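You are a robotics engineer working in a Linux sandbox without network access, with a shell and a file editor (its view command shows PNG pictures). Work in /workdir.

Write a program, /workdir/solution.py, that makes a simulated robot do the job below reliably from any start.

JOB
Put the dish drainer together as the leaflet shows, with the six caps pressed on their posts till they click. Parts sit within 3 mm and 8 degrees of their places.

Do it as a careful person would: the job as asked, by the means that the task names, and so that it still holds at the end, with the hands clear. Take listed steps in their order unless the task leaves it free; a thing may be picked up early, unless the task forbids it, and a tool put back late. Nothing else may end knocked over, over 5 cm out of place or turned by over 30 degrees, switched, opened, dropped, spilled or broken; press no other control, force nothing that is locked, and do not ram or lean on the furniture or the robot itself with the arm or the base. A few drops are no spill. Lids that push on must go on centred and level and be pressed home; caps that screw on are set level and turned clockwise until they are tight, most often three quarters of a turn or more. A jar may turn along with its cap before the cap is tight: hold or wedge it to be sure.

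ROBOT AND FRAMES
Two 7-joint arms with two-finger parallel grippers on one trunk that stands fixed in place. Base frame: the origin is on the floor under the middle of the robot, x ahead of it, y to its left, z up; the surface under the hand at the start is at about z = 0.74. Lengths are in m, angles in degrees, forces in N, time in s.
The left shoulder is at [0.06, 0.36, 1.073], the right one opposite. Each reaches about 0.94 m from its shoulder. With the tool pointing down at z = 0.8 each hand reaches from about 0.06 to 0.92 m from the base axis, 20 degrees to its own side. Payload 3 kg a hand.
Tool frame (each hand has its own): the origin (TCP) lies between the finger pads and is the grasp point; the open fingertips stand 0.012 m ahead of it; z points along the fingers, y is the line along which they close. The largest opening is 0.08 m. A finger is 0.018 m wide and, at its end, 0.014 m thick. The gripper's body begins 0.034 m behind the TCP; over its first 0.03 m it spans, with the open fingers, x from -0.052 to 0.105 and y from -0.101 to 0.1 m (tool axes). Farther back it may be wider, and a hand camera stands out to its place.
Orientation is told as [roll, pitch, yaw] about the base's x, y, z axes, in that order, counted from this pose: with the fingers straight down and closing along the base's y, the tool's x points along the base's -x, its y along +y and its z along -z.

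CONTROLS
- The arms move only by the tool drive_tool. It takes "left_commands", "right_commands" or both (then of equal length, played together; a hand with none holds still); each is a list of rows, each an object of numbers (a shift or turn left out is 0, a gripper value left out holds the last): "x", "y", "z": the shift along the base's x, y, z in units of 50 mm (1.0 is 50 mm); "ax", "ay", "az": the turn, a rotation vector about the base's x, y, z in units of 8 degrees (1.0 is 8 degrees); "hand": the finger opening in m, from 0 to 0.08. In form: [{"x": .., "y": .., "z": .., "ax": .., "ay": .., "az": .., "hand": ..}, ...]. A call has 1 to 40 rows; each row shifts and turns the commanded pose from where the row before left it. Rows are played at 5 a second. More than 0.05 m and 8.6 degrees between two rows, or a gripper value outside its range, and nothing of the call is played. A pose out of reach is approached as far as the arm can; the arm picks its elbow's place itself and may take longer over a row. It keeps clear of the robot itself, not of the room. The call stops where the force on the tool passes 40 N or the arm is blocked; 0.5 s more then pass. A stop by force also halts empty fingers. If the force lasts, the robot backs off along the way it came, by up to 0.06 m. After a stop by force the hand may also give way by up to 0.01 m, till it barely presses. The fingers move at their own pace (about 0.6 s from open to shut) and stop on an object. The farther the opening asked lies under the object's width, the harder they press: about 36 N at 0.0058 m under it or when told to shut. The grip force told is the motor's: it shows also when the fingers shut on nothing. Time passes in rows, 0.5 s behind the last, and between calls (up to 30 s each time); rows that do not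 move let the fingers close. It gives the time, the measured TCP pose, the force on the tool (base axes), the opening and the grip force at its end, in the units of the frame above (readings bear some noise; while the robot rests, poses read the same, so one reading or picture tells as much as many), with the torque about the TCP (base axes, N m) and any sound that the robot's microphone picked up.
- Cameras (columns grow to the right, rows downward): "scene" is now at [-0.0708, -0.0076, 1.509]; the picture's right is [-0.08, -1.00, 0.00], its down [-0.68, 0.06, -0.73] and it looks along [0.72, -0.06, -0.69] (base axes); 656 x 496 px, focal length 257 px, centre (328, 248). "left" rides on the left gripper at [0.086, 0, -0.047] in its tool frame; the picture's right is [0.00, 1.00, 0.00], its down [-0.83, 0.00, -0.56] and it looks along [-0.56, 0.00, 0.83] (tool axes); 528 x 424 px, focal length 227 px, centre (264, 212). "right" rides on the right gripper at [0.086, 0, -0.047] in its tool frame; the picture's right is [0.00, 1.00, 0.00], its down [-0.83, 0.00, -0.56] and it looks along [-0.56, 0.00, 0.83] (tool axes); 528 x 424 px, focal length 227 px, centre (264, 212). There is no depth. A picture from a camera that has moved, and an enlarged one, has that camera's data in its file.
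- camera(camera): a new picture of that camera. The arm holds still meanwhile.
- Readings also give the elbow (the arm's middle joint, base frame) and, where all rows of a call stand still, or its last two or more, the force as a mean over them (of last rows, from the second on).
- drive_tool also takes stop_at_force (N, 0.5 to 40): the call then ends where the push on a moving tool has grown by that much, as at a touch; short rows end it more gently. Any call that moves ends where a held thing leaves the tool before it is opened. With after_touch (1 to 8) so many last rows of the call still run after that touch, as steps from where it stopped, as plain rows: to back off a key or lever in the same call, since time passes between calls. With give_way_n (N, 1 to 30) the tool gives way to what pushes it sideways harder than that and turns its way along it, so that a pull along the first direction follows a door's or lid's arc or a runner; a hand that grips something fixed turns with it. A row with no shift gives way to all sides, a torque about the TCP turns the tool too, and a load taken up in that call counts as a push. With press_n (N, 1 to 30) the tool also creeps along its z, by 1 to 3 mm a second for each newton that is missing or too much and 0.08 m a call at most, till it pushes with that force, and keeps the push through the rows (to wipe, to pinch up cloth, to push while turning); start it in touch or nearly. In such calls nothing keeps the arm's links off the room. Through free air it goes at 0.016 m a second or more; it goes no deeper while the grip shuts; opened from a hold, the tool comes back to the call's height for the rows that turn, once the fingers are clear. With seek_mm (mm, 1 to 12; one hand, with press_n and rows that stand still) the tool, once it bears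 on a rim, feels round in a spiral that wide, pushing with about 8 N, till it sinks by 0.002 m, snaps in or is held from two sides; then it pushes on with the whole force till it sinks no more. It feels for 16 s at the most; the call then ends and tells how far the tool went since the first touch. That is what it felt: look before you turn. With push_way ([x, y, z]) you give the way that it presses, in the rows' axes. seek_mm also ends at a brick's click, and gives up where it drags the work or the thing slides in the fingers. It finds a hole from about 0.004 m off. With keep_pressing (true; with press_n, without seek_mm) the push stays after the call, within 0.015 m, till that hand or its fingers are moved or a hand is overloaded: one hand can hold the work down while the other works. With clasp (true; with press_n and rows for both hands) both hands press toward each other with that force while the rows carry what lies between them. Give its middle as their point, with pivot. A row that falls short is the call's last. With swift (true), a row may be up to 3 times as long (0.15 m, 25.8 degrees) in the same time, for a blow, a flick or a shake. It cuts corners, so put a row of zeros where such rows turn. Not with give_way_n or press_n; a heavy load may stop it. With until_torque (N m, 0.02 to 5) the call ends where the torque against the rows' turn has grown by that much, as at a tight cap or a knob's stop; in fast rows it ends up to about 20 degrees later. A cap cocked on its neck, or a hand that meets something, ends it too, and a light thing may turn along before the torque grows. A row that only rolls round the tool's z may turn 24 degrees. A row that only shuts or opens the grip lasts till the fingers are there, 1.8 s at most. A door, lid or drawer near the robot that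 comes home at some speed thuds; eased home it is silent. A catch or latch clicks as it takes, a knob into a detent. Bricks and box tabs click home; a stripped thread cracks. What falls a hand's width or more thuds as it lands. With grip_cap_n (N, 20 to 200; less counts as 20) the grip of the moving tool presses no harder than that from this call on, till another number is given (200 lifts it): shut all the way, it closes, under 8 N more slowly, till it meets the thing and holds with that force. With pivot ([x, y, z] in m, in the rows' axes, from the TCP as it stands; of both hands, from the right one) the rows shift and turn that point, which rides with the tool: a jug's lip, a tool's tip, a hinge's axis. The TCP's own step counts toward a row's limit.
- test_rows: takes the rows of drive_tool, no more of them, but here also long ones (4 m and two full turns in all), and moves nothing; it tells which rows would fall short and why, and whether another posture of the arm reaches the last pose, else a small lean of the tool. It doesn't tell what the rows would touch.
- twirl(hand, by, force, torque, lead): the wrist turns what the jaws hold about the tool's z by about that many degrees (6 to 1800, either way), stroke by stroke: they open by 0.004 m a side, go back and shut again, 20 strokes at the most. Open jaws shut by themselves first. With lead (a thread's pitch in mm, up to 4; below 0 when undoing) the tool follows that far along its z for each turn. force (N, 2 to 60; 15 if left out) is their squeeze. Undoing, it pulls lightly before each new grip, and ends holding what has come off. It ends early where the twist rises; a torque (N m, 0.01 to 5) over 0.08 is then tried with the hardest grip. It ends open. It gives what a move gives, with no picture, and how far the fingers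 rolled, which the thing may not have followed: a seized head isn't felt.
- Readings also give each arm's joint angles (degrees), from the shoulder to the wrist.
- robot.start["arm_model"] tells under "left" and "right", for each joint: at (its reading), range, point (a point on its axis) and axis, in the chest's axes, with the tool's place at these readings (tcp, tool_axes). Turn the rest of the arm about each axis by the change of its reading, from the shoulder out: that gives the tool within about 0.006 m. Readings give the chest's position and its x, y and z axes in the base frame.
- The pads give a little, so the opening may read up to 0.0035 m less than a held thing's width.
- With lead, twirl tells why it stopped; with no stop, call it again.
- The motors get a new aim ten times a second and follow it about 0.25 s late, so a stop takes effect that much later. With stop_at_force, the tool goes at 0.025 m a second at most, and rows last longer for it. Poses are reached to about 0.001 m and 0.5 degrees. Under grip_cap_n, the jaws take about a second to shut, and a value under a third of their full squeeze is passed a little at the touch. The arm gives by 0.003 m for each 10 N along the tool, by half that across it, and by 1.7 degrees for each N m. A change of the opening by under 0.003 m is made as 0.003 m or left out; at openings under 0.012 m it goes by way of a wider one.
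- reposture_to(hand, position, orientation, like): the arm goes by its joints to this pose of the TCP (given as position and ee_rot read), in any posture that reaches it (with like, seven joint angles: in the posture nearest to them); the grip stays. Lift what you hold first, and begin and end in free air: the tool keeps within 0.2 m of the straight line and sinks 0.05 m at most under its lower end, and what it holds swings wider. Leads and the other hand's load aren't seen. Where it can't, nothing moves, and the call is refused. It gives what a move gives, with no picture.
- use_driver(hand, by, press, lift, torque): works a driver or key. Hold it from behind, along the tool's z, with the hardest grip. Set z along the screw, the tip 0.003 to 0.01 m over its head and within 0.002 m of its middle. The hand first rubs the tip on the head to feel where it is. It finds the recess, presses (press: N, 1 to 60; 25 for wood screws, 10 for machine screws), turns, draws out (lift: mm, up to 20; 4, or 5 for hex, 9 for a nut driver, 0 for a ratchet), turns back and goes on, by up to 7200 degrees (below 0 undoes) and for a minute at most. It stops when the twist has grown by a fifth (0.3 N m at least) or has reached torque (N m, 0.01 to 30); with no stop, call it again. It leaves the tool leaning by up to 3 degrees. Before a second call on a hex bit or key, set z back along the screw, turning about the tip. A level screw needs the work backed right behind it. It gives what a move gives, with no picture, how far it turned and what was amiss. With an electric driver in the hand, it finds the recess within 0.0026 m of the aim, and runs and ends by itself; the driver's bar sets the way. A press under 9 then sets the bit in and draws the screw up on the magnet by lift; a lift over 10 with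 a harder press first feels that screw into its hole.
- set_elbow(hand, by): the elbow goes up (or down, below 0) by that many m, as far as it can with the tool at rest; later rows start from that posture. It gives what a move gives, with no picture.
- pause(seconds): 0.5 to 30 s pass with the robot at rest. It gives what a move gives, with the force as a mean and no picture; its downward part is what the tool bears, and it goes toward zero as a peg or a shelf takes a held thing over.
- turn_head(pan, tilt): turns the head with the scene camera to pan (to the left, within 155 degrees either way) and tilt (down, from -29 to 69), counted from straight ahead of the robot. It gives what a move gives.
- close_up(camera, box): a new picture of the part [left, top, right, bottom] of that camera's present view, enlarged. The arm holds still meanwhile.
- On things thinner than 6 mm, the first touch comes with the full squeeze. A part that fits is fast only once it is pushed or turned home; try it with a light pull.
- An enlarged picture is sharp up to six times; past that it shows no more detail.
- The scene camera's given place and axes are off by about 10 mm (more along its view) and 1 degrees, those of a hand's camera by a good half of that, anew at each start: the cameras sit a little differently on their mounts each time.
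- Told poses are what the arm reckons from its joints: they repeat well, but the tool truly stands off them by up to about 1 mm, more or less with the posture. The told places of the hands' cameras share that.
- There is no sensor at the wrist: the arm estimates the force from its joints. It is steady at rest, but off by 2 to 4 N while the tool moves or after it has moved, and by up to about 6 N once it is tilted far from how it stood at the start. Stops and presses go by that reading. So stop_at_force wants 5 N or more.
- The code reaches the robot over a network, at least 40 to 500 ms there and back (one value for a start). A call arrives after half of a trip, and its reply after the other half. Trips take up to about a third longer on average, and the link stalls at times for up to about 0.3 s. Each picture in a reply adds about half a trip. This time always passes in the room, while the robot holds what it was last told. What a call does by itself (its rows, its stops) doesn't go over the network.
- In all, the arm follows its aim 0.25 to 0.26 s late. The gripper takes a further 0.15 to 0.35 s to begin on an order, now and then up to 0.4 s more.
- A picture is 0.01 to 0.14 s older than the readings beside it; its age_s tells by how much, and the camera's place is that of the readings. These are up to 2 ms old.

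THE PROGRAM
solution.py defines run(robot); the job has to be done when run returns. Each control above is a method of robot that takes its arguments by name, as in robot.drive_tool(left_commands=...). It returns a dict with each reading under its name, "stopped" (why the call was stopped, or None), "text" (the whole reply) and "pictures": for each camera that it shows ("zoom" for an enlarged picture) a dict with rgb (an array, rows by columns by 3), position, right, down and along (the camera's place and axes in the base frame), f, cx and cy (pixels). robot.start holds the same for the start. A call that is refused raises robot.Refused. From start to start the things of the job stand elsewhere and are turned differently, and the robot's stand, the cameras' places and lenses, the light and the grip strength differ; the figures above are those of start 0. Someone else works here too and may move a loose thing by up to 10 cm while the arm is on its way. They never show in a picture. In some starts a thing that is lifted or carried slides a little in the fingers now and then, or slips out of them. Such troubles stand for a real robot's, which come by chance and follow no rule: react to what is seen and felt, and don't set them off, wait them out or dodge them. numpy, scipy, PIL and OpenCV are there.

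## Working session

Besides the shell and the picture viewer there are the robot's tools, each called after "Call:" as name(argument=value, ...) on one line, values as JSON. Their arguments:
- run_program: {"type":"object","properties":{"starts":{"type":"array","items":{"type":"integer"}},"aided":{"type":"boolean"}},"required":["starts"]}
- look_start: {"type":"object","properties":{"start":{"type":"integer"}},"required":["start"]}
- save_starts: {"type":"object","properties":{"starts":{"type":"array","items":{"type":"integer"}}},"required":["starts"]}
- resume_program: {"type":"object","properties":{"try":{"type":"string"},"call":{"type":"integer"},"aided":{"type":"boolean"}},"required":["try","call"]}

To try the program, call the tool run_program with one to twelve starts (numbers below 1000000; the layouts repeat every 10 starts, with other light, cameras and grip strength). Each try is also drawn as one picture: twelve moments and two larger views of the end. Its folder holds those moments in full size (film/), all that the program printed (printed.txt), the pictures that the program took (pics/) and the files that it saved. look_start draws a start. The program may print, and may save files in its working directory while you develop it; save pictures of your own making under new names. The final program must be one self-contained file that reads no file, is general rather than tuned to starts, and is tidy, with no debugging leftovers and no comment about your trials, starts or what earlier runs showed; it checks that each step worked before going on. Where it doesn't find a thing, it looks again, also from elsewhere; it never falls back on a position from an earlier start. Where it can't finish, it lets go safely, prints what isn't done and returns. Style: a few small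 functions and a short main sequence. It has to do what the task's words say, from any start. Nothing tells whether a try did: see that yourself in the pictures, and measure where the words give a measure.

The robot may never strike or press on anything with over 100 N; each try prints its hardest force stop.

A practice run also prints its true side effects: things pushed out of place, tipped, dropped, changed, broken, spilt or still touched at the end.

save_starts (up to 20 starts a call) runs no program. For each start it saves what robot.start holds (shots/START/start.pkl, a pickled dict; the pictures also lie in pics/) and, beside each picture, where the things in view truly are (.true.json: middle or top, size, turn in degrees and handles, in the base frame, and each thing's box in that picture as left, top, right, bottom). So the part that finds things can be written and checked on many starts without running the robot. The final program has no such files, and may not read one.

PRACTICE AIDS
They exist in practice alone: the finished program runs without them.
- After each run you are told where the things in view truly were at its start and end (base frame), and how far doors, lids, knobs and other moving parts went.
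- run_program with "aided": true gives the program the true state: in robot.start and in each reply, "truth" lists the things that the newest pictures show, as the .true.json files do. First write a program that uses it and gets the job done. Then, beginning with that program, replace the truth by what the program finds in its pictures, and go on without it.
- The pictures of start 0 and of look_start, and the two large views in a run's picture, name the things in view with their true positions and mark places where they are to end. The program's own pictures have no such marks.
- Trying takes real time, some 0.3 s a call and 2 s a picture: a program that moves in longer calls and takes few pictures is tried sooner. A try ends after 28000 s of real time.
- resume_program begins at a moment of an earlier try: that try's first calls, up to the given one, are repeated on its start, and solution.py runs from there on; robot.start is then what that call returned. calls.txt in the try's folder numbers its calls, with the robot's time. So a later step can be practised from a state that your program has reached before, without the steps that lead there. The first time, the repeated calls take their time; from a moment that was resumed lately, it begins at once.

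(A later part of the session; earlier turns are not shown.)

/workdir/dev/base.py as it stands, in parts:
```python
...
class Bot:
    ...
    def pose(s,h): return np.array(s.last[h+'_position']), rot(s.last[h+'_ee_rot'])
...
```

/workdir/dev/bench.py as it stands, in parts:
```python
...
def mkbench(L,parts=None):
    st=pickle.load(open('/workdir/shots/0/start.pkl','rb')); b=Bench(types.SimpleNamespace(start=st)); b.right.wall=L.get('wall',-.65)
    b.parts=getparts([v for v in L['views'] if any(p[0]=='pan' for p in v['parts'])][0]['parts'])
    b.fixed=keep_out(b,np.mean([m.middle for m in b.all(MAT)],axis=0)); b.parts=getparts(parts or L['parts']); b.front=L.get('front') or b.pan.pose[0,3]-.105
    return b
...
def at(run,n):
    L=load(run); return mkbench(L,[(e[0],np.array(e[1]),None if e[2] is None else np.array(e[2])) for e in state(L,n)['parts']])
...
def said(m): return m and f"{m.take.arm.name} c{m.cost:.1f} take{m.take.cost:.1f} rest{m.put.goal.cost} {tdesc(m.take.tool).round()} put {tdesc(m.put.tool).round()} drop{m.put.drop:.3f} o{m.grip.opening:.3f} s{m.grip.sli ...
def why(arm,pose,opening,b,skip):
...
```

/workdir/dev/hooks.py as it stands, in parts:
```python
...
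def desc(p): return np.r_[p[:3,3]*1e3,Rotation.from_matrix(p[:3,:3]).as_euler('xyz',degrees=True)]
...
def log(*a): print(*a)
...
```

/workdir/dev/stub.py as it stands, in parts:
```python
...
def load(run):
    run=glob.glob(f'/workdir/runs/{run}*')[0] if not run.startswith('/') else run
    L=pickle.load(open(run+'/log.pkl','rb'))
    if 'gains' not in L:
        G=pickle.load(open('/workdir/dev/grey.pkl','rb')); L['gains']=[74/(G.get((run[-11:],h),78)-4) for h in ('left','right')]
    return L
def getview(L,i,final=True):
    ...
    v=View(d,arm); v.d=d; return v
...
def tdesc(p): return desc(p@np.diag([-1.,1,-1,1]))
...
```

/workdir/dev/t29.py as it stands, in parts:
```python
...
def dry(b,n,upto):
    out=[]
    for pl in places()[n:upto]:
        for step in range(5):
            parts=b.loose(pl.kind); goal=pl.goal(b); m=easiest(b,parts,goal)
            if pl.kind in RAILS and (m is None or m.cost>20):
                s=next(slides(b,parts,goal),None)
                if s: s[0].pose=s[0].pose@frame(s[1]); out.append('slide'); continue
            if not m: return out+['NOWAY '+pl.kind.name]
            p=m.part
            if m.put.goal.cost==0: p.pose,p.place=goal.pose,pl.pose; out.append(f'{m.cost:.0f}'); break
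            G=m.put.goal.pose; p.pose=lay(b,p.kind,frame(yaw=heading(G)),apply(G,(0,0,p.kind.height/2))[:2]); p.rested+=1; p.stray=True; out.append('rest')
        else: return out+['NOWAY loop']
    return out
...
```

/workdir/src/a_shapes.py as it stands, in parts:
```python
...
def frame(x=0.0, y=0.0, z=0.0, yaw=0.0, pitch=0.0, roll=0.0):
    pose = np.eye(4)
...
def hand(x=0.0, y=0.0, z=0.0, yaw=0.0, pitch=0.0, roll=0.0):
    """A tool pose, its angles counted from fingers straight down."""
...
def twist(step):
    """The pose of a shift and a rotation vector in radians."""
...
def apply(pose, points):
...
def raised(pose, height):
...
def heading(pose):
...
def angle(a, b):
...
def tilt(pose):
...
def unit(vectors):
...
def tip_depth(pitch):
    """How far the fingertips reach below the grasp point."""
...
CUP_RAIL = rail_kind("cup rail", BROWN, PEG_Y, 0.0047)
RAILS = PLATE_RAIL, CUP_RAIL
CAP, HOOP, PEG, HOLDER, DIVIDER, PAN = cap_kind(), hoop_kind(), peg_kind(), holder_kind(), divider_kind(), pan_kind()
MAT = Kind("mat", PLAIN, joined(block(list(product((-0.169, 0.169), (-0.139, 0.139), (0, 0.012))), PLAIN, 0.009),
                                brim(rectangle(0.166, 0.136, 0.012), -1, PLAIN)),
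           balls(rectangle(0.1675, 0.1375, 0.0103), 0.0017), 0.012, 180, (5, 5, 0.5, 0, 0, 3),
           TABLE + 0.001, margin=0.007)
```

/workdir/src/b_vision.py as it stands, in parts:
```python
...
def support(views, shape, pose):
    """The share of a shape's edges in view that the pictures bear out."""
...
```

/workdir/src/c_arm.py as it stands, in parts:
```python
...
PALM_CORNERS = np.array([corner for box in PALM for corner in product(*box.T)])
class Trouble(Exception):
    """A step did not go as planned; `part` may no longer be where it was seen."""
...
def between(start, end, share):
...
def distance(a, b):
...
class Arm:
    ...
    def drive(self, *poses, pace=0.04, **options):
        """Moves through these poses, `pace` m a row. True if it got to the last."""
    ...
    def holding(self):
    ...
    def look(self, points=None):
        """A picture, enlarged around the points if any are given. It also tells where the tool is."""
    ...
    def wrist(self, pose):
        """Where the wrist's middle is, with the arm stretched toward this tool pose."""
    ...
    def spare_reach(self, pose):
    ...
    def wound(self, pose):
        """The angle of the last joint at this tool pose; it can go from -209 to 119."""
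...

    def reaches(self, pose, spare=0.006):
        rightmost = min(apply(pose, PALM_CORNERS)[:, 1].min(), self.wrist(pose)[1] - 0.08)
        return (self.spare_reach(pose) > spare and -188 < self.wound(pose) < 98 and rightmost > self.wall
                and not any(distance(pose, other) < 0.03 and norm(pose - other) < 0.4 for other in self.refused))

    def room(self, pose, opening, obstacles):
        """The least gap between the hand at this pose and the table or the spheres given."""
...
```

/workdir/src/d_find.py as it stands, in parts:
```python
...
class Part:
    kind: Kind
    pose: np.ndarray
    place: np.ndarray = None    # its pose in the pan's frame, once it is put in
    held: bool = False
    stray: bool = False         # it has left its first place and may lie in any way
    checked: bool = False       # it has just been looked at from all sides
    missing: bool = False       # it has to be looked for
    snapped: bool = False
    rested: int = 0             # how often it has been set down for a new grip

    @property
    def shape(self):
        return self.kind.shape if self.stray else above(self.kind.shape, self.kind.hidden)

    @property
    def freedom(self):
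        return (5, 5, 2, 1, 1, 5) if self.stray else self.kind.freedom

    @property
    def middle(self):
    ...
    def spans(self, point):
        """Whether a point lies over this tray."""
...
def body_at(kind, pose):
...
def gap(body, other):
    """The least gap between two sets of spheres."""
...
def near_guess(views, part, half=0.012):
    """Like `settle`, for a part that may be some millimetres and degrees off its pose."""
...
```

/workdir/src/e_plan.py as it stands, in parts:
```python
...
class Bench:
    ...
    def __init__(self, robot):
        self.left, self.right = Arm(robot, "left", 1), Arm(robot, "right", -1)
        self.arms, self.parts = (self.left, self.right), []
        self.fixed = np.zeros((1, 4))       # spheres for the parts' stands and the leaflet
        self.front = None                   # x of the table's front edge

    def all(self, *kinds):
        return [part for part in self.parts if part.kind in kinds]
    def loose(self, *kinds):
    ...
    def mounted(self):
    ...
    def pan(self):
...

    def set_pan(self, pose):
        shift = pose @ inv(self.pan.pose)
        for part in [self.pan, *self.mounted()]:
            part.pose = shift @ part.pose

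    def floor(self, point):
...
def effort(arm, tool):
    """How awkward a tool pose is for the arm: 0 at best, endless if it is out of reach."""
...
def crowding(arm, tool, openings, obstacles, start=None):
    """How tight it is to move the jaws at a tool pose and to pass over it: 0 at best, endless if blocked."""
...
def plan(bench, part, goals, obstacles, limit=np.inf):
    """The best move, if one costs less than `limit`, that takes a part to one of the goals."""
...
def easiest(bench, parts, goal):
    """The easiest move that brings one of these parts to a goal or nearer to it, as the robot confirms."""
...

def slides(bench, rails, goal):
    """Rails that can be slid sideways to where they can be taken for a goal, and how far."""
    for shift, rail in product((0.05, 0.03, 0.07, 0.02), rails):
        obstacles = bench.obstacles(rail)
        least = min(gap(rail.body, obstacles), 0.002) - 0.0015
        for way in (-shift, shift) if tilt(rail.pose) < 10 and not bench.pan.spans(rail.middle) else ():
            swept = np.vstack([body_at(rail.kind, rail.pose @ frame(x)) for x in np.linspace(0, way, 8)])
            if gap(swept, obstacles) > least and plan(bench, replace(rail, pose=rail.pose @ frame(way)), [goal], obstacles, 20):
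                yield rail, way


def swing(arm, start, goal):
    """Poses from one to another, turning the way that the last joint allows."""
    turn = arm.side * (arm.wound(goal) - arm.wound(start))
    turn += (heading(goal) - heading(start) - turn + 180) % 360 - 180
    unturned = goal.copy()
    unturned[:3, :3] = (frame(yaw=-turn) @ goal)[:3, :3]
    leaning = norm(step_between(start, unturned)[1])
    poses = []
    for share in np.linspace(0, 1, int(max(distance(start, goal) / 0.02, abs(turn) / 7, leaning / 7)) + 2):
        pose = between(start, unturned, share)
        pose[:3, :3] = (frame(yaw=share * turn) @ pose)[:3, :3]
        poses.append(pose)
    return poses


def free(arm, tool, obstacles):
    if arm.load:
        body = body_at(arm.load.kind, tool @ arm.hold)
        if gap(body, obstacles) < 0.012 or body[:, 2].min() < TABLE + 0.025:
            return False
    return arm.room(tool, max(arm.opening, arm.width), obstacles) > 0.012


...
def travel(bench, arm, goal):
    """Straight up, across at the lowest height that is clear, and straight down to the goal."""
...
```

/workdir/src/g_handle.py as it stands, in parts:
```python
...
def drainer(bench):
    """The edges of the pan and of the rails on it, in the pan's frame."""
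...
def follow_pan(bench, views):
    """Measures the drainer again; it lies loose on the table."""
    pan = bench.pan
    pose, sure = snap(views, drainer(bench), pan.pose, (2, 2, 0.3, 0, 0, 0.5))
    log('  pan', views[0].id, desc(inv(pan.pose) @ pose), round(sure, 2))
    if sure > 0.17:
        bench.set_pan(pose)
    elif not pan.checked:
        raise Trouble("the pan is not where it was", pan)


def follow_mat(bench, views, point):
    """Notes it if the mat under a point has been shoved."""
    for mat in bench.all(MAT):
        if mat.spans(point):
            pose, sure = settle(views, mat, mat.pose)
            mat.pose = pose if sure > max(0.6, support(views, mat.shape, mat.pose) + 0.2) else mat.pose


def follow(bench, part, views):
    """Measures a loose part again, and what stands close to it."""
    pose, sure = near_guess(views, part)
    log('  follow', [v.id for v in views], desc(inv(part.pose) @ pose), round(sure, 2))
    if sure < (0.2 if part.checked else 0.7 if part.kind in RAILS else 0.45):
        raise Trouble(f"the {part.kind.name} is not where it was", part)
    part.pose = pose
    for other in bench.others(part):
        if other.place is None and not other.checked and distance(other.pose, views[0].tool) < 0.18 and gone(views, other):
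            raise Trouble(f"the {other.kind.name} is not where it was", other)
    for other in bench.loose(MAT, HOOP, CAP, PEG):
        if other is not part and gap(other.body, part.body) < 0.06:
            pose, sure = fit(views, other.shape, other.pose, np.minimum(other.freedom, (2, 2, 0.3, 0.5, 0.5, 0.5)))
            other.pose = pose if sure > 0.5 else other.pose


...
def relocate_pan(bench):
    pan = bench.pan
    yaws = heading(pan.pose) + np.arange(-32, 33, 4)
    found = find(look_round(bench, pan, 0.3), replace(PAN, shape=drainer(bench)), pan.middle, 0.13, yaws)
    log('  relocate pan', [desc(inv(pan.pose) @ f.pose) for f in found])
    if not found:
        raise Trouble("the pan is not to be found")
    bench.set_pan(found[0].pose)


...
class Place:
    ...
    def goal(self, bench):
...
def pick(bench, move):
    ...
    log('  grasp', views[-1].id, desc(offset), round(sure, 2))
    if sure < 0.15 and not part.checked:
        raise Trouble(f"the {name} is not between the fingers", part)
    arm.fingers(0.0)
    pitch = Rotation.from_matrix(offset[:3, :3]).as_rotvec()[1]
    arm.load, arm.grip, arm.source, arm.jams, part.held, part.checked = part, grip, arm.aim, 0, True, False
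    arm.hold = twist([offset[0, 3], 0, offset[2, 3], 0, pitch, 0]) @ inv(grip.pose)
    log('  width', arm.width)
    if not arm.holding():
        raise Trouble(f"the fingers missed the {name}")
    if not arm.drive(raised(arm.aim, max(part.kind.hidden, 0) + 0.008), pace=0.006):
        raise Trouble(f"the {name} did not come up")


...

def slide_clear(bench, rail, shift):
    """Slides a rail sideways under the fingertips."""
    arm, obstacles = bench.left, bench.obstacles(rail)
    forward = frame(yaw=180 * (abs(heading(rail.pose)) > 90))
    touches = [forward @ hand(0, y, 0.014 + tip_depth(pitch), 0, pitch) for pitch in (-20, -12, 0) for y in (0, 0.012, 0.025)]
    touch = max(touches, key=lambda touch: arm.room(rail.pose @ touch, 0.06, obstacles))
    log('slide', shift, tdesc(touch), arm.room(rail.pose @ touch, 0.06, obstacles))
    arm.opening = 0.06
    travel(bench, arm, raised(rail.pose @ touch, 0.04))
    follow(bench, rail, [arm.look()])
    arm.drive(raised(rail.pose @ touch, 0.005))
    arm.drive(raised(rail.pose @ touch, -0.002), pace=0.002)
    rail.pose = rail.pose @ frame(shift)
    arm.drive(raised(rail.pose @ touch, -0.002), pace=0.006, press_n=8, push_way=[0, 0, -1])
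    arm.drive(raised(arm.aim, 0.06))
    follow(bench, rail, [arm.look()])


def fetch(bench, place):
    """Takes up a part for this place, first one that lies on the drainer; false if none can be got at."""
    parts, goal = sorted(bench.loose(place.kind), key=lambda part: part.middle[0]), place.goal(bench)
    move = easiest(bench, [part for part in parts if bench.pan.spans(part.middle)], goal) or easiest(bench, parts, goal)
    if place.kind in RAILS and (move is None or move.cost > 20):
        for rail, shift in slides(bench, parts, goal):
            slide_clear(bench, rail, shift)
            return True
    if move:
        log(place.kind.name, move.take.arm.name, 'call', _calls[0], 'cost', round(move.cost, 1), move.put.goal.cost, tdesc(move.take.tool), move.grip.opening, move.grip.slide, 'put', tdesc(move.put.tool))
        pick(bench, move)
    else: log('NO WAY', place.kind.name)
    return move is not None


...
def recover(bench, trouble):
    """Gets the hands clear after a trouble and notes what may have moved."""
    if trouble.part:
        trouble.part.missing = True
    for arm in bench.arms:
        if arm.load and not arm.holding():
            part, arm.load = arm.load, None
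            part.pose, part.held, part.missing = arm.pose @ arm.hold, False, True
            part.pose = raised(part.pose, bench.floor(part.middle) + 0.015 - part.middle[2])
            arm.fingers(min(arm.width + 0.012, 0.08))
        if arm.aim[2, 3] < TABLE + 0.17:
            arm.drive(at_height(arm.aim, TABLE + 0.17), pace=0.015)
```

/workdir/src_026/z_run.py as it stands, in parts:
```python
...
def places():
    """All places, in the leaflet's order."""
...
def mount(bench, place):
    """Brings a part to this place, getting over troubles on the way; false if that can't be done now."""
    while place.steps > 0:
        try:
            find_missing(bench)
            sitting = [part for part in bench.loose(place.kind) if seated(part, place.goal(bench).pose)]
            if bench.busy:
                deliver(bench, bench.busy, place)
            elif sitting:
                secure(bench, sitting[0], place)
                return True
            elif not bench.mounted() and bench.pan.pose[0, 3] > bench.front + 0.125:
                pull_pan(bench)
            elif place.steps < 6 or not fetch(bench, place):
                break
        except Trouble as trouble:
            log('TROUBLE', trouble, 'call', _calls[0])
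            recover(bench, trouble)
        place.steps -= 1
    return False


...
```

```bash
cd /workdir; python3 - <<'E'
def sub(f,a,b,n=1):
    s=open(f).read(); assert s.count(a)>=1,(f,a); open(f,'w').write(s.replace(a,b) if n==0 else s.replace(a,b,n))
s=open('src/e_plan.py').read()
i=s.index('def slides'); j=s.index('def swing')
s=s[:i]+'''def touch_to_slide(bench, rail, end):
    """The best pose of the left hand on a rail, and its opening, to slide it to the pose `end`."""
    arm, obstacles, best, least = bench.left, bench.obstacles(rail), None, 25
    for (yaw, opening), pitch, y in product(((0, 0.06), (180, 0.06), (90, 0.0), (-90, 0.0)), (0, -12, -20, -27, 15), np.arange(-5, 6) * 0.02):
        touch = hand(0, y, 0.014 + tip_depth(pitch), yaw, pitch)
        cost = 60 * abs(y) + 4 * (opening == 0) + effort(arm, rail.pose @ touch)
        if cost < least and abs(y) + opening / 2 < 0.105:
            cost += max(crowding(arm, between(rail.pose, end, share) @ touch, [opening], obstacles) for share in (0, 0.5, 1))
            best, least = ((touch, opening), cost) if cost < least else (best, least)
    return best


def way_to_slide(bench, rails, goal):
    """A rail that can be slid to where it can be taken for a goal, that pose, and how to touch it."""
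    for y, x, rail in product((0, 0.04, -0.04), (0.05, 0.03, 0.07, 0.09), rails):
        obstacles = bench.obstacles(rail)
        least = min(gap(rail.body, obstacles), 0.002) - 0.0015
        for end in (rail.pose @ frame(side * x, y) for side in (-1, 1) if tilt(rail.pose) < 10 and not bench.pan.spans(rail.middle)):
            swept = np.vstack([body_at(rail.kind, between(rail.pose, end, share)) for share in np.linspace(0, 1, 9)])
            if gap(swept, obstacles) > least and plan(bench, replace(rail, pose=end), [goal], obstacles, 20):
                touch = touch_to_slide(bench, rail, end)
                if touch:
                    return rail, end, *touch
    return None


'''+s[j:]
open('src/e_plan.py','w').write(s)
s=open('src/g_handle.py').read()
i=s.index('def slide_clear'); j=s.index('def fetch')
s=s[:i]+'''def slide_clear(bench, rail, end, touch, opening):
    """Slides a rail under the fingertips to another pose."""
    arm = bench.left
    log('slide', desc(rail.pose), desc(end), tdesc(touch), opening)
    arm.opening = opening
    travel(bench, arm, raised(rail.pose @ touch, 0.04))
    follow(bench, rail, [arm.look()])
    arm.drive(raised(rail.pose @ touch, 0.005))
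    arm.drive(raised(rail.pose @ touch, -0.002), pace=0.002)
    arm.drive(raised(end @ touch, -0.002), pace=0.006, press_n=8, push_way=[0, 0, -1])
    arm.drive(raised(arm.aim, 0.06))
    rail.pose = end
    follow(bench, rail, [arm.look()])


'''+s[j:]
open('src/g_handle.py','w').write(s)
sub('src/g_handle.py','''    if place.kind in RAILS and (move is None or move.cost > 20):
        for rail, shift in slides(bench, parts, goal):
            slide_clear(bench, rail, shift)
            return True
''','''    slide = place.kind in RAILS and (move is None or move.cost > 20) and way_to_slide(bench, parts, goal)
    if slide:
        slide_clear(bench, *slide)
        return True
''')
sub('dev/t29.py',"""s=next(slides(b,parts,goal),None)
                if s: s[0].pose=s[0].pose@frame(s[1]); out.append('slide'); continue""","""s=way_to_slide(b,parts,goal)
                if s: out.append(f"slide{(1e3*(s[1]-s[0].pose)[:2,3]).round()}{tdesc(s[0].pose@s[2])[4:].round()}y{s[2][1,3]:.2f}".replace(' ','')); s[0].pose=s[1]; continue""")
E
(timeout 550 python3 dev/t29.py rail 100 2 > /tmp/r2.txt 2>&1 &); timeout 550 python3 dev/t29.py rail 100 1 > /tmp/r1.txt 2>&1; sleep 10; wc -l /tmp/r1.txt /tmp/r2.txt; grep -h "NOWAY\|rest\|Error" /tmp/r1.txt /tmp/r2.txt; head -20 /tmp/r1.txt; grep -h "^slide" runs/026*/log.txt | cut -c1-90
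```

```text
  100 /tmp/r1.txt
   97 /tmp/r2.txt
  197 total
42 0 plate rail [681. 349.  -4.] NOWAY plate rail 0s
57 0 plate rail [657. 410.  -5.] NOWAY plate rail 0s
42 0 plate rail [668. 348.  -2.] NOWAY plate rail 0s
36 0 plate rail [664. 302.   3.] NOWAY plate rail 0s
40 0 plate rail [641. 256.   2.] NOWAY plate rail 0s
49 0 plate rail [657. 359.  -7.] NOWAY plate rail 1s
44 0 plate rail [670. 279.  -4.] NOWAY plate rail 0s
43 0 plate rail [756. 344.   0.] 6 NOWAY plate rail 1s
43 0 plate rail [ 633.  347. -177.] NOWAY plate rail 0s
48 0 plate rail [635. 460.   0.] NOWAY plate rail 1s
42 0 plate rail [666. 343.  -2.] NOWAY plate rail 1s
49 0 plate rail [638. 358.  -4.] NOWAY plate rail 0s
44 0 plate rail [670. 257.  -0.] NOWAY plate rail 1s
40 0 plate rail [636. 291.   1.] NOWAY plate rail 0s
44 0 plate rail [670. 274.  -3.] NOWAY plate rail 0s
44 0 plate rail [686. 290.  -1.] NOWAY plate rail 0s
36 1 cup rail [762. 308.   2.] 6 NOWAY cup rail 2s
57 0 plate rail [653. 374.  -1.] NOWAY plate rail 0s
44 0 plate rail [685. 285.  -2.] NOWAY plate rail 1s
44 0 plate rail [668. 267.  -3.] NOWAY plate rail 1s
41 0 plate rail [649. 233.   1.] NOWAY plate rail 0s
48 0 plate rail [636. 429.   1.] NOWAY plate rail 1s
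48 1 cup rail [701. 441.   1.] 8 slide[-50.-1.][-0.1.]y0.00 1 1s
35 1 plate rail [689. 401.  -3.] slide[-50.3.][-1.-3.]y0.00 2 slide[-50.3.][-12.-3.]y0.00 4 1s
48 1 cup rail [666. 438.   1.] 8 4 1s
48 1 cup rail [661. 444.   1.] 8 1 0s
40 0 plate rail [653. 262.   4.] slide[30.2.][-0.4.]y0.00 8 10 slide[-50.-1.][-12.2.]y0.00 4 1s
44 2 cup rail [721. 262.  -6.] slide[-50.5.][-0.-6.]y0.00 1 0s
35 0 plate rail [663. 445.  -4.] 2 9 slide[-50.3.][-12.-3.]y0.00 4 1s
42 0 plate rail [681. 349.  -4.] NOWAY plate rail 0s
41 1 plate rail [669. 207.  -4.] 1 slide[-50.0.][-12.-0.]y0.00 3 1s
43 2 cup rail [694. 365.  -4.] 5 0s
41 1 plate rail [689. 200.  -1.] slide[-50.1.][-0.-1.]y0.00 1 slide[-50.0.][-12.-0.]y0.00 3 1s
40 1 cup rail [760. 282.   1.] 8 slide[-50.-1.][-20.1.]y0.06 4 1s
48 1 plate rail [645. 437.   1.] 1 slide[-50.-1.][-12.1.]y0.00 17 1s
57 0 plate rail [657. 410.  -5.] NOWAY plate rail 0s
40 0 plate rail [602. 286.  -1.] 4 slide[50.-1.][-0.-1.]y0.00 1 slide[-50.-1.][-12.2.]y0.00 4 1s
42 0 plate rail [668. 348.  -2.] NOWAY plate rail 0s
36 0 plate rail [664. 302.   3.] NOWAY plate rail 0s
35 2 cup rail [759. 425.  -7.] slide[-50.6.][-12.-7.]y0.04 11 1s
36 1 cup rail [713. 305.  -2.] slide[-50.-0.][-0.0.]y0.00 3 slide[-50.2.][-0.-2.]y0.00 1 1s
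36 2 cup rail [719. 336.  -0.] slide[-50.0.][-0.-0.]y0.00 1 0s
slide -0.07 [  0.    25.    28.35   0.   -20.     0.  ] 0.017481829219705366
slide -0.07 [  0.    25.    28.35   0.   -20.     0.  ] 0.016663940929182733
slide -0.07 [  0.    25.    28.35   0.   -20.     0.  ] 0.016941645570086566
slide -0.07 [  0.    25.    28.35   0.   -20.     0.  ] 0.016726480603214126
slide -0.07 [  0.    25.    28.35   0.   -20.     0.  ] 0.016523231851950936
slide -0.07 [  0.    25.    28.35   0.   -20.     0.  ] 0.016582245925166675
slide -0.07 [  0.    25.    28.35   0.   -20.     0.  ] 0.01666356630603331
slide -0.07 [  0.     0.    28.35   0.   -20.     0.  ] 0.016384749610735716
slide -0.07 [  0.    25.    28.35   0.   -20.     0.  ] 0.016382257192353946
slide -0.07 [  0.    25.    28.35   0.   -20.     0.  ] 0.016250120591149234
slide -0.07 [  0.    25.    28.35   0.   -20.     0.  ] 0.017165430102272606
slide -0.07 [  0.    25.    28.35   0.   -20.     0.  ] 0.01678595912579033
```

```bash
cd /workdir; python3 - <<'E'
s=open('src/e_plan.py').read()
i=s.index('def way_to_slide'); j=s.index('def swing')
s=s[:i]+'''def way_to_slide(bench, kind, goal):
    """A rail to slide so that one of a kind can be taken for a goal, the pose to slide it to, and how to touch it."""
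    flat = [rail for rail in bench.loose(*RAILS) if tilt(rail.pose) < 10 and not bench.pan.spans(rail.middle)]
    shifts = [frame(side * x, y) for y in (0, 0.03, -0.03) for x in (0.05, 0.07, 0.035, 0.025, 0.015) for side in (-1, 1)]
    for shift, rail in product(shifts, sorted(flat, key=lambda rail: rail.kind is not kind)):
        start, obstacles = rail.pose, bench.obstacles(rail)
        swept = np.vstack([body_at(rail.kind, between(start, start @ shift, share)) for share in np.linspace(0, 1, 9)])
        if gap(swept, obstacles) > min(gap(rail.body, obstacles), 0.002) - 0.0015:
            rail.pose = start @ shift
            helps = any(plan(bench, part, [goal], bench.obstacles(part), 20) for part in bench.loose(kind))
            rail.pose = start
            touch = helps and touch_to_slide(bench, rail, start @ shift)
            if touch:
                return rail, start @ shift, *touch
    return None


'''+s[j:]
open('src/e_plan.py','w').write(s)
E
sed -i 's/way_to_slide(bench, parts, goal)/way_to_slide(bench, place.kind, goal)/' src/g_handle.py; sed -i 's/way_to_slide(b,parts,goal)/way_to_slide(b,pl.kind,goal)/' dev/t29.py
(timeout 550 python3 dev/t29.py rail 100 2 > /tmp/r2.txt 2>&1 &); timeout 550 python3 dev/t29.py rail 100 1 > /tmp/r1.txt 2>&1; sleep 10; wc -l /tmp/r1.txt /tmp/r2.txt; grep -h "NOWAY\|rest\|Error" /tmp/r1.txt /tmp/r2.txt; cat /tmp/r?.txt | grep -o "slide[^ ]*" | sed -E 's/slide\[(-?[0-9]+)\..*\]\[(-?[0-9]+)\.(-?[0-9]+).*y(.*)/\1 \2 \4/' | awk '{print int($1/10)*10,$2,$3}' | sort | uniq -c | sort -rn | head -20
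```

```text
  100 /tmp/r1.txt
  100 /tmp/r2.txt
  200 total
43 0 plate rail [756. 344.   0.] 6 NOWAY plate rail 1s
48 2 cup rail [749. 455.   1.] NOWAY cup rail 1s
36 1 cup rail [762. 308.   2.] 6 NOWAY cup rail 1s
41 0 plate rail [698. 198.   6.] 9 slide[35.-0.][-27.-0.]y0.04 10 NOWAY cup rail 2s
48 1 cup rail [743. 443.   1.] 8 NOWAY cup rail 1s
35 1 cup rail [765. 441. -10.] 9 NOWAY cup rail 1s
     91 -50 -12 0.00
     37 -50 -0 0.00
     23 50 -0 0.00
     13 -30 -0 0.00
      7 -70 -12 0.00
      7 -50 -1 0.00
      6 30 -0 0.00
      6 -50 -12 0.04
      4 50 0 0.00
      4 -50 -20 0.06
      3 50 -1 0.00
      3 30 -1 0.00
      3 -70 -12 0.02
      3 -50 -20 0.04
      2 50 -20 0.00
      2 -50 0 0.00
      2 -50 -20 0.00
      2 -50 -12 0.02
      2 -30 0 0.00
      1 30 -27 0.04
```

```bash
cd /workdir; sed -i 's/for x in (0.05, 0.07, 0.035, 0.025, 0.015)/for x in (0.07, 0.05, 0.035, 0.025, 0.015)/' src/e_plan.py; cat > dev/t30.py <<'E'
exec(open('/workdir/dev/bench.py').read())
for r,kind,x,y,yaw in (('026_start43',CUP_RAIL,756,344,0),('026_start48',CUP_RAIL,749,455,1),('023_start36',CUP_RAIL,762,308,2),('023_start35',CUP_RAIL,765,441,-10)):
    b=at(r,2); rail=b.loose(kind)[0]; rail.pose=frame(x/1e3,y/1e3,rail.pose[2,3],yaw); arm=b.left
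    print(r,[(p.kind.name,(p.middle[:2]*1e3).round(),round(gap(rail.body,p.body)*1e3)) for p in b.parts if p is not rail and gap(rail.body,p.body)<.04])
    res=[]
    for (yaw, opening), pitch, y in product(((0, 0.06), (0,0.0),(180, 0.06),(180,0.), (90, 0.0), (-90, 0.0)), (0, -12, -20, -27, 15,30,45), np.arange(-5, 6) * 0.02):
        t=rail.pose@hand(0, y, 0.014 + tip_depth(pitch), yaw, pitch)
        res.append((arm.room(t,opening,b.obstacles(rail)),yaw,opening,pitch,round(y,2),round(effort(arm,t),1),why(arm,t,opening,b,rail)))
    for q in sorted(res,reverse=True)[:3]+sorted([q for q in res if q[5]<99],reverse=True)[:3]: print('  ',round(q[0]*1e3,1),*q[1:])
E
python3 dev/t30.py
```

```text
026_start43 [('peg', array([782., 361.]), 8), ('peg', array([783., 311.]), 8), ('peg', array([784., 261.]), 9), ('mat', array([747., 364.]), 1), ('pan', array([645.,  40.]), 34)]
   17.8 180 0.0 45 0.1 5.5 17.8 table0 reach 0.182 w -187
   17.8 180 0.0 45 0.08 5.5 17.8 table0 reach 0.184 w -185
   17.0 180 0.0 30 0.1 4.3 17.0 peg0 reach 0.172 w -187
   17.8 180 0.0 45 0.1 5.5 17.8 table0 reach 0.182 w -187
   17.8 180 0.0 45 0.08 5.5 17.8 table0 reach 0.184 w -185
   17.0 180 0.0 30 0.1 4.3 17.0 peg0 reach 0.172 w -187
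026_start48 [('peg', array([780., 448.]), 13), ('peg', array([781., 398.]), 13), ('peg', array([781., 348.]), 12), ('holder', array([801., 518.]), 11), ('mat', array([745., 450.]), 16)]
   11.6 180 0.0 45 0.04 inf 11.6 holder9 reach 0.181 w -190
   10.5 180 0.0 30 0.06 inf 10.5 holder9 reach 0.167 w -193
   9.5 180 0.0 45 0.06 inf 9.5 holder9 reach 0.178 w -192
   2.4 0 0.06 -27 0.02 2.3 2.4 holder2 reach 0.170 w -9
   2.4 0 0.0 -27 0.02 2.3 2.4 holder2 reach 0.170 w -9
   1.4 0 0.06 -27 0.04 2.3 1.4 holder2 reach 0.167 w -11
023_start36 [('peg', array([794., 317.]), 14), ('peg', array([794., 267.]), 12), ('peg', array([794., 217.]), 11), ('holder', array([831., 384.]), 14), ('mat', array([758., 317.]), 11)]
   13.5 180 0.0 45 0.1 5.5 13.5 holder6 reach 0.183 w -182
   11.3 180 0.06 45 0.06 5.4 11.3 peg6 reach 0.183 w -179
   11.2 180 0.0 45 0.08 5.5 11.2 holder6 reach 0.183 w -180
   13.5 180 0.0 45 0.1 5.5 13.5 holder6 reach 0.183 w -182
   11.3 180 0.06 45 0.06 5.4 11.3 peg6 reach 0.183 w -179
   11.2 180 0.0 45 0.08 5.5 11.2 holder6 reach 0.183 w -180
023_start35 [('peg', array([793., 417.]), 13), ('peg', array([790., 368.]), 19), ('peg', array([787., 318.]), 26), ('holder', array([858., 504.]), 19), ('mat', array([758., 422.]), 2)]
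   17.7 180 0.0 45 0.04 inf 17.7 table0 reach 0.162 w -201
   15.2 180 0.0 45 0.06 inf 15.2 holder9 reach 0.155 w -202
   15.2 180 0.0 45 0.08 inf 15.2 holder6 reach 0.147 w -204
   12.8 0 0.0 -20 0.02 1.8 12.8 peg2 reach 0.139 w -19
   11.4 0 0.06 -20 0.02 1.8 11.4 peg9 reach 0.139 w -19
   10.4 0 0.06 -20 0.04 1.8 10.4 holder2 reach 0.132 w -21
```

```bash
cd /workdir; python3 - <<'E'
def sub(f,a,b,n=1):
    s=open(f).read(); assert s.count(a)>=1,(f,a); open(f,'w').write(s.replace(a,b) if n==0 else s.replace(a,b,n))
sub('src/e_plan.py','''    for (yaw, opening), pitch, y in product(((0, 0.06), (180, 0.06), (90, 0.0), (-90, 0.0)), (0, -12, -20, -27, 15), np.arange(-5, 6) * 0.02):
''','''    for yaw, pitch, y, opening in product((0, 180), (0, -12, -20, -27, 30, 45), np.arange(-4, 5) * 0.02, (0.06, 0.0)):
''')
sub('src/e_plan.py',"best, least = bench.left, bench.obstacles(rail), None, 25","best, least = bench.left, bench.obstacles(rail), None, 30")
E
cat >> dev/t30.py <<'E'
    g=places()[2].goal(b); s=way_to_slide(b,kind,g); print('=>',s and (desc(s[1]),tdesc(s[2]),s[3]))
    if not s:
        for x,y in product((-.07,-.05),(0,-.03,.03)):
            end=rail.pose@frame(x,y); sw=np.vstack([body_at(kind,between(rail.pose,end,q)) for q in np.linspace(0,1,9)])
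            print(x,y,round(gap(sw,b.obstacles(rail))*1e3,1),said(plan(b,replace(rail,pose=end),[g],b.obstacles(rail))),touch_to_slide(b,rail,end) is not None)
E
python3 dev/t30.py | grep -v "^   "
```

```text
026_start43 [('peg', array([782., 361.]), 8), ('peg', array([783., 311.]), 8), ('peg', array([784., 261.]), 9), ('mat', array([747., 364.]), 1), ('pan', array([645.,  40.]), 34)]
=> (array([686.  , 374.  , 744.88,   0.  ,   0.  ,   0.  ]), array([  0.  ,  60.  ,  28.35,   0.  , -20.  ,   0.  ]), 0.06)
026_start48 [('peg', array([780., 448.]), 13), ('peg', array([781., 398.]), 13), ('peg', array([781., 348.]), 12), ('holder', array([801., 518.]), 11), ('mat', array([745., 450.]), 16)]
=> None
-0.07 0 11.2 None True
-0.07 -0.03 -4.0 None True
-0.07 0.03 -7.0 None True
-0.05 0 11.2 None True
-0.05 -0.03 -3.9 None True
-0.05 0.03 -6.7 None True
023_start36 [('peg', array([794., 317.]), 14), ('peg', array([794., 267.]), 12), ('peg', array([794., 217.]), 11), ('holder', array([831., 384.]), 14), ('mat', array([758., 317.]), 11)]
=> None
-0.07 0 8.9 None True
-0.07 -0.03 -8.4 None True
-0.07 0.03 2.6 None True
-0.05 0 9.6 None True
-0.05 -0.03 -8.4 None True
-0.05 0.03 1.9 None True
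023_start35 [('peg', array([793., 417.]), 13), ('peg', array([790., 368.]), 19), ('peg', array([787., 318.]), 26), ('holder', array([858., 504.]), 19), ('mat', array([758., 422.]), 2)]
=> None
-0.07 0 -6.4 left c5.8 take5.2 rest0.0 [ 700.  478.  759.    0.    0. -100.] put [574. 152. 787.   0.   0. -90.] drop0.000 o0.036 s0.000 True
-0.07 -0.03 2.0 None True
-0.07 0.03 -8.0 left c3.9 take1.9 rest0.0 [699. 471. 761.   0.  10.  80.] put [574. 139. 789.   0.  10. -90.] drop0.000 o0.036 s0.000 True
-0.05 0 -4.0 left c5.8 take5.2 rest0.0 [ 720.  474.  759.    0.    0. -100.] put [574. 152. 787.   0.   0. -90.] drop0.000 o0.036 s0.000 True
-0.05 -0.03 2.0 None True
-0.05 0.03 -8.0 left c25.4 take23.4 rest0.0 [719. 467. 761.   0.  10.  80.] put [574. 139. 789.   0.  10. -90.] drop0.000 o0.036 s0.000 True
```

```bash
cd /workdir; sed -i 's/for x in (0.07, 0.05, 0.035, 0.025, 0.015)/for x in (0.07, 0.05, 0.09, 0.11, 0.035, 0.025, 0.015)/' src/e_plan.py; (timeout 550 python3 dev/t29.py cap 40 2 > /tmp/c2.txt 2>&1 &); timeout 550 python3 dev/t29.py rail 200 3 > /tmp/r1.txt 2>&1; sleep 30; wc -l /tmp/r1.txt /tmp/c2.txt; grep -h "NOWAY\|Error" /tmp/r1.txt /tmp/c2.txt; head -20 /tmp/c2.txt
```

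```text
  200 /tmp/r1.txt
    4 /tmp/c2.txt
  204 total
43 0 plate rail [755. 369.   2.] 6 NOWAY plate rail 1s
48 0 plate rail [754. 447.   1.] 8 NOWAY plate rail 1s
41 6 cap [ 714. -572.   -5.] 7 9 NOWAY cap 29s
35 3 cap [ 627. -207.    5.] 5 6 3 5 12 15 95s
57 8 cap [ 653. -165.   -2.] 12 15s
42 6 cap [ 619. -307.   -7.] 5 6 15 20s
41 6 cap [ 714. -572.   -5.] 7 9 NOWAY cap 29s
```

```bash
cd /workdir; pkill -f t29.py; cat > dev/t31.py <<'E'
exec(open('/workdir/dev/bench.py').read())
import cProfile,pstats
b=at('026_start41',8); cap=b.loose(CAP)[0]; print(b.right.wall,[desc(m.pose) for m in b.all(MAT)],desc(cap.pose))
cap.pose=frame(.714,-.572,cap.pose[2,3]); g=places()[8].goal(b)
print([(p.kind.name,(p.middle[:2]*1e3).round(),round(gap(cap.body,p.body)*1e3)) for p in b.parts if p is not cap and gap(cap.body,p.body)<.1])
t=time.time(); print(said(easiest(b,[cap],g)),time.time()-t)
for yaw,pitch in product((-90,90,-45,45,0,135,180),(-24,0,30,48)):
    T=cap.pose@hand(0,0,.003+tip_depth(pitch),yaw,pitch); print(yaw,pitch,round(effort(b.right,T),1),why(b.right,T,.032,b,cap))
b=at('023_start35',7); g=places()[7].goal(b)
pr=cProfile.Profile(); pr.enable(); print(said(easiest(b,b.loose(CAP),g))); pr.disable(); pstats.Stats(pr).sort_stats('cumtime').print_stats(16)
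E
python3 dev/t31.py | cut -c1-170 | grep -v "^$"
```

```text
-0.6874755803181859 [array([ 756.28, -459.48,  742.65,   -0.  ,    0.  ,    1.22]), array([758.54, 215.68, 742.3 ,   0.  ,  -0.  ,  -0.07])] [ 788.05 -585.51  744.93    0
[('hoop', array([ 629., -518.]), 73), ('hoop', array([ 732., -515.]), 15), ('hoop', array([ 681., -517.]), 24), ('hoop', array([ 784., -514.]), 62), ('mat', array([ 756.,
right c30.2 take17.4 rest0.0 [ 706. -576.  762.    0.   12.  -90.] put [ 578. -171.  805.   -0.   12.   90.] drop0.000 o0.042 s-0.008 6.928970098495483
-90 -24 2.9 -3.5 hoop0 reach 0.127 w 78
-90 0 0.8 -3.5 hoop0 reach 0.111 w 72
-90 30 inf -57.8 wall0 reach 0.069 w 64
-90 48 inf -111.2 wall0 reach 0.036 w 60
90 -24 inf -36.0 wall0 reach 0.079 w -114
90 0 1.0 -3.5 hoop0 reach 0.111 w -108
90 30 3.4 -3.5 hoop0 reach 0.129 w -101
90 48 4.9 -3.5 hoop0 reach 0.126 w -97
-45 -24 2.4 -5.0 fixed6 reach 0.167 w 29
-45 0 0.4 -5.0 fixed6 reach 0.111 w 27
-45 30 inf -42.4 wall0 reach 0.011 w 23
-45 48 inf -80.2 wall0 reach -0.053 w 21
45 -24 inf -27.0 wall0 reach 0.138 w -68
45 0 0.5 -3.5 hoop0 reach 0.111 w -63
45 30 3.0 -3.5 hoop0 reach 0.055 w -55
45 48 6.5 -3.5 hoop0 reach 0.014 w -51
0 -24 2.1 -3.5 hoop0 reach 0.171 w -20
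0 0 0.1 -3.5 hoop0 reach 0.111 w -18
0 30 inf -3.5 hoop0 reach 0.004 w -15
0 48 inf -3.5 hoop0 reach -0.063 w -14
135 -24 inf -27.0 wall0 reach 0.032 w -156
135 0 1.4 -5.0 fixed9 reach 0.111 w -153
135 30 3.9 -5.0 fixed9 reach 0.176 w -150
135 48 5.4 -5.0 fixed9 reach 0.189 w -151
180 -24 inf -3.5 hoop0 reach 0.027 w -196
180 0 inf -3.5 hoop0 reach 0.111 w -198
180 30 inf -3.5 hoop0 reach 0.180 w -200
180 48 inf -3.5 hoop0 reach 0.190 w -198
right c12.9 take8.0 rest0.0 [ 815. -224.  762.   -0.   36.  105.] put [647.  24. 805.   0.  36. 105.] drop0.000 o0.032 s0.000
         6033499 function calls (6033487 primitive calls) in 24.666 seconds
   Ordered by: cumulative time
   List reduced from 210 to 16 due to restriction <16>
   ncalls  tottime  percall  cumtime  percall filename:lineno(function)
        1    0.000    0.000   24.664   24.664 <string>:1201(easiest)
        2    0.045    0.023   24.553   12.277 <string>:1188(plan)
     1404    0.188    0.000   24.135    0.017 <string>:1113(way_to_take)
     1419    0.084    0.000   22.950    0.016 <string>:1093(cheapest)
    10774    0.032    0.000   15.472    0.001 <string>:1115(<lambda>)
    10774    0.082    0.000   15.440    0.001 <string>:1106(crowding_to_take)
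    10822    0.284    0.000   15.142    0.001 <string>:1082(crowding)
    16029    5.991    0.000   14.696    0.001 <string>:760(room)
    34056    0.214    0.000    7.134    0.000 <string>:1069(effort)
    49404    0.268    0.000    5.143    0.000 <string>:755(reaches)
   329640    4.894    0.000    4.894    0.000 {method 'reduce' of 'numpy.ufunc' objects}
   180642    1.375    0.000    4.653    0.000 <string>:741(wrist)
   265045    2.285    0.000    2.516    0.000 <string>:44(apply)
   180642    0.707    0.000    2.251    0.000 <string>:74(unit)
    64740    0.187    0.000    2.219    0.000 <string>:747(spare_reach)
```

```bash
cd /workdir; python3 - <<'E'
def sub(f,a,b,n=1):
    s=open(f).read(); assert s.count(a)>=1,(f,a); open(f,'w').write(s.replace(a,b) if n==0 else s.replace(a,b,n))
s=open('src/e_plan.py').read()
i=s.index('def swing'); j=s.index('def free(')
s=s[:i]+'''def swing(arm, start, goal):
    """Poses from one to another, clear of the wall and turning the way that the last joint allows."""
    lean = np.radians(angle(start[:3, 2], goal[:3, 2])) * unit(np.cross(start[:3, 2], goal[:3, 2]))
    turn = arm.side * (arm.wound(goal) - arm.wound(start))
    turn += (heading(inv(goal) @ twist([0, 0, 0, *lean]) @ start) - turn + 180) % 360 - 180
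    poses = []
    for share in np.linspace(0, 1, int(max(distance(start, goal) / 0.02, abs(turn) / 7, np.degrees(norm(lean)) / 7)) + 2):
        pose = twist([0, 0, 0, *share * lean]) @ start @ frame(yaw=-share * turn)
        pose[:3, 3] = (1 - share) * start[:3, 3] + share * goal[:3, 3]
        poses.append(frame(y=max(-arm.spare_side(pose), 0)) @ pose)
    return poses


'''+s[j:]
open('src/e_plan.py','w').write(s)
sub('src/c_arm.py','''    def reaches(self, pose, spare=0.006):
        rightmost = min(apply(pose, PALM_CORNERS)[:, 1].min(), self.wrist(pose)[1] - 0.08)
        return (self.spare_reach(pose) > spare and -188 < self.wound(pose) < 98 and rightmost > self.wall
''','''    def spare_side(self, pose):
        """How far the hand stays from whatever stands beside the table's right edge."""
        return min(apply(pose, PALM_CORNERS)[:, 1].min(), self.wrist(pose)[1] - 0.08) - self.wall

    def reaches(self, pose, spare=0.006):
        return (self.spare_reach(pose) > spare and -188 < self.wound(pose) < 98 and self.spare_side(pose) > 0
''')
s=open('src/g_handle.py').read()
i=s.index('def follow_mat'); j=s.index('def follow(')
s=s[:i]+'''def follow_trays(bench, views, point):
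    """Notes it if the mat or the pan under a point has been shoved."""
    for tray in bench.all(MAT, PAN):
        if tray.spans(point):
            model = tray if tray.kind is MAT else Part(replace(PAN, shape=drainer(bench)), tray.pose)
            pose, sure = near_guess(views, model, 0.018)
            log('  tray', tray.kind.name, desc(inv(tray.pose) @ pose), round(sure, 2), round(support(views, model.shape, tray.pose), 2))
            if sure > max(0.4, support(views, model.shape, tray.pose) + 0.1):
                bench.shift(tray, pose)


'''+s[j:]
s=s.replace('follow_mat(','follow_trays(').replace('bench.set_pan(pose)','bench.shift(pan, pose)').replace('bench.set_pan(found[0].pose)','bench.shift(pan, found[0].pose)')
open('src/g_handle.py','w').write(s)
sub('src/e_plan.py','''    def set_pan(self, pose):
        shift = pose @ inv(self.pan.pose)
        for part in [self.pan, *self.mounted()]:
            part.pose = shift @ part.pose
''','''    def shift(self, tray, pose):
        """Gives a tray a new pose; what is mounted on the pan goes along with it."""
        for part in self.mounted() if tray.kind is PAN else ():
            part.pose = pose @ part.place
        tray.pose = pose
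''')
sub('src/d_find.py','''    rested: int = 0             # how often it has been set down for a new grip
''','''    rested: int = 0             # how often it has been set down for a new grip
    failures: int = 0           # how often taking it or putting it in has gone wrong
''')
sub('src/g_handle.py','''    if not arm.holding():
        raise Trouble(f"the fingers missed the {name}")''','''    if not arm.holding():
        arm.refused.append(tool)
        raise Trouble(f"the fingers missed the {name}")''')
sub('src/g_handle.py','''    """Takes up a part for this place, first one that lies on the drainer; false if none can be got at."""
    parts, goal = sorted(bench.loose(place.kind), key=lambda part: part.middle[0]), place.goal(bench)
    move = easiest(bench, [part for part in parts if bench.pan.spans(part.middle)], goal) or easiest(bench, parts, goal)
''','''    """Takes up a part for this place, first one that lies on the drainer; false if none can be got at."""
    goal, move, ranks = place.goal(bench), None, ([], [], [])
    for part in sorted(bench.loose(place.kind), key=lambda part: part.middle[0]):
        if part.failures < 9:
            ranks[2 if part.failures > 3 else 1 - bench.pan.spans(part.middle)].append(part)
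    for parts in ranks:
        move = move or easiest(bench, parts, goal)
''')
sub('src/g_handle.py','''    if trouble.part:
        trouble.part.missing = True
    for arm in bench.arms:
        if arm.load and not arm.holding():
            part, arm.load = arm.load, None
            part.pose, part.held, part.missing = arm.pose @ arm.hold, False, True
''','''    bench.patience -= 1
    if trouble.part:
        trouble.part.missing = True
        trouble.part.failures += 1
    for arm in bench.arms:
        if arm.load and not arm.holding():
            part, arm.load = arm.load, None
            part.pose, part.held, part.missing, part.failures = arm.pose @ arm.hold, False, True, part.failures + 1
''')
sub('src/e_plan.py','''        self.front = None                   # x of the table's front edge
''','''        self.front = None                   # x of the table's front edge
        self.patience = 45                  # so many more troubles are put up with
''')
sub('src/z_run.py','''            elif place.steps < 6 or not fetch(bench, place):''','''            elif place.steps < 6 or bench.patience < 0 or not fetch(bench, place):''')
E
grep -n "set_pan" src/*.py dev/*.py
cat > dev/t32.py <<'E'
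exec(open('/workdir/dev/bench.py').read())
rng=np.random.default_rng(0); b=at('026_start41',5); err=0; bad=[0,0]
for k in range(1500):
    arm=b.arms[k%2]
    P=[]
    while len(P)<2:
        p=hand(rng.uniform(.5,.9),rng.uniform(-.1,.6)*arm.side,rng.uniform(.78,.95),rng.uniform(-180,180),rng.uniform(-30,48))
        if arm.reaches(p): P.append(p)
    s=swing(arm,*P); err=max(err,norm(s[0]-P[0]),norm(s[-1]-P[1]))
    bad[0]+=min(arm.spare_reach(p) for p in s)<0; w=[arm.wound(p) for p in s]; bad[1]+=min(w)<-205 or max(w)>115 or abs(np.diff(w)).max()>40
print(err,bad)
import re
L=load('026_start46'); log=print
for m in list(re.finditer(r'relocate cap \[([\d, ]+)\]',open('/workdir/runs/026_start46/log.txt').read()))[:12:2]:
    vs=[getview(L,int(i)) for i in m[1].split(',')]; b=mkbench(L,vs[0].d['parts']); t=time.time(); follow_trays(b,vs,b.pan.middle); print(m[1],round(time.time()-t,1))
cap=[c for c in b.loose(CAP) if b.pan.spans(c.middle)]; log=lambda *a:0
vs=look=None
print([desc(inv(b.pan.pose)@c.pose) for c in cap]); n=len(b.mounted()); print(n,said(easiest(b,cap,places()[n].goal(b))))
E
python3 dev/t32.py
```

```text
dev/solution_023.py:1008:    def set_pan(self, pose):
dev/solution_023.py:1377:        bench.set_pan(pose)
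dev/solution_023.py:1414:    bench.set_pan(found[0].pose)
2.1701627899231987e-12 [np.int64(0), np.int64(0)]
  tray pan [ 1.23 -0.24  0.51 -0.   -0.    0.06] 0.77 0.36
76, 77, 78, 79 1.7
  tray pan [ 1.94 -8.44 -1.28 -0.   -0.   -0.9 ] 0.76 0.21
102, 103, 104, 105 1.6
  tray pan [ 1.81 -6.15 -1.04 -0.   -0.   -0.51] 0.76 0.2
122, 123, 124, 125 1.6
  tray pan [ 1.62 -3.49 -1.   -0.   -0.    0.09] 0.76 0.2
142, 143, 144, 145 1.6
  tray pan [ 1.75 -6.72 -1.11 -0.    0.   -0.33] 0.75 0.19
162, 163, 164, 165 1.9
  tray pan [ 1.77 -4.89 -0.92 -0.    0.   -0.08] 0.78 0.17
182, 183, 184, 185 1.4
[array([ 41.08, -82.47,  12.96,  -0.4 ,   0.05,   1.99])]
4 None
```

```bash
cd /workdir; cat > dev/t33.py <<'E'
# upright / lying caps anywhere in the pan: is there a way?
exec(open('/workdir/dev/bench.py').read())
b=at('026_start43',int(sys.argv[1])); n=int(sys.argv[1]); g=places()[n].goal(b); cap=b.loose(CAP)[0]; cap.stray=True
pts=[(41,-79.6),(41,-70),(41,0),(41,120),(-36,-79.6),(-36,0),(-36,100),(-50,-120),(-80,-140),(30,-120),(90,-100),(-88,50),(93,50),(0,0),(78,30),(-72,60),(12,30),(41,145)]
for x,y in pts[int(sys.argv[2])::2]:
    cap.pose=b.pan.pose@frame(x/1e3,y/1e3,.006); t=time.time(); m=easiest(b,[cap],g)
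    print(x,y,round(gap(cap.body,b.obstacles(cap))*1e3,1),said(m),round(time.time()-t),flush=True)
E
(python3 dev/t33.py 4 1 > /tmp/a.txt &) ; python3 dev/t33.py 4 0; sleep 15; cat /tmp/a.txt
```

```text
41 -79.6 -0.0 None 26
41 0 25.5 left c2.2 take0.4 rest0.0 [686.  39. 761.   0.  -0.   0.] put [644. 181. 801.   0.   0. -90.] drop0.000 o0.032 s0.000 1
-36 -79.6 12.8 left c4.9 take2.7 rest0.0 [610. -41. 762.   0.  -6.   0.] put [644. 181. 802.   0.  -6. -90.] drop0.000 o0.032 s0.000 1
-36 100 24.6 left c2.2 take0.3 rest0.0 [609. 139. 761.   0.  -0.   0.] put [644. 181. 801.   0.   0. -90.] drop0.000 o0.032 s0.000 1
-80 -140 5.5 None 31
90 -100 -1.0 None 16
93 50 -3.7 None 14
78 30 9.4 None 18
12 30 10.3 None 23
41 -70 9.5 None 27
41 120 22.9 left c9.7 take5.8 rest0.0 [ 685.  159.  761.   -0.    0. -180.] put [644. 181. 801.   0.   0. -90.] drop0.000 o0.025 s0.000 8
-36 0 24.7 left c2.2 take0.4 rest0.0 [609.  39. 761.   0.  -0.   0.] put [644. 181. 801.   0.   0. -90.] drop0.000 o0.032 s0.000 1
-50 -120 23.0 left c7.1 take3.3 rest0.0 [596. -81. 761.   0.   0. -15.] put [644. 181. 801.   0.   0. -90.] drop0.000 o0.025 s0.000 15
30 -120 17.6 left c3.7 take1.9 rest0.0 [676. -81. 761.   0.   0. -90.] put [644. 181. 801.   0.   0. -90.] drop0.000 o0.032 s0.000 1
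-88 50 -1.6 None 21
0 0 9.5 left c7.3 take5.5 rest0.0 [645.  39. 761.   0.   0. -90.] put [644. 181. 801.   0.   0. -90.] drop0.000 o0.032 s0.000 6
-72 60 9.3 None 22
41 145 -1.4 None 15
```

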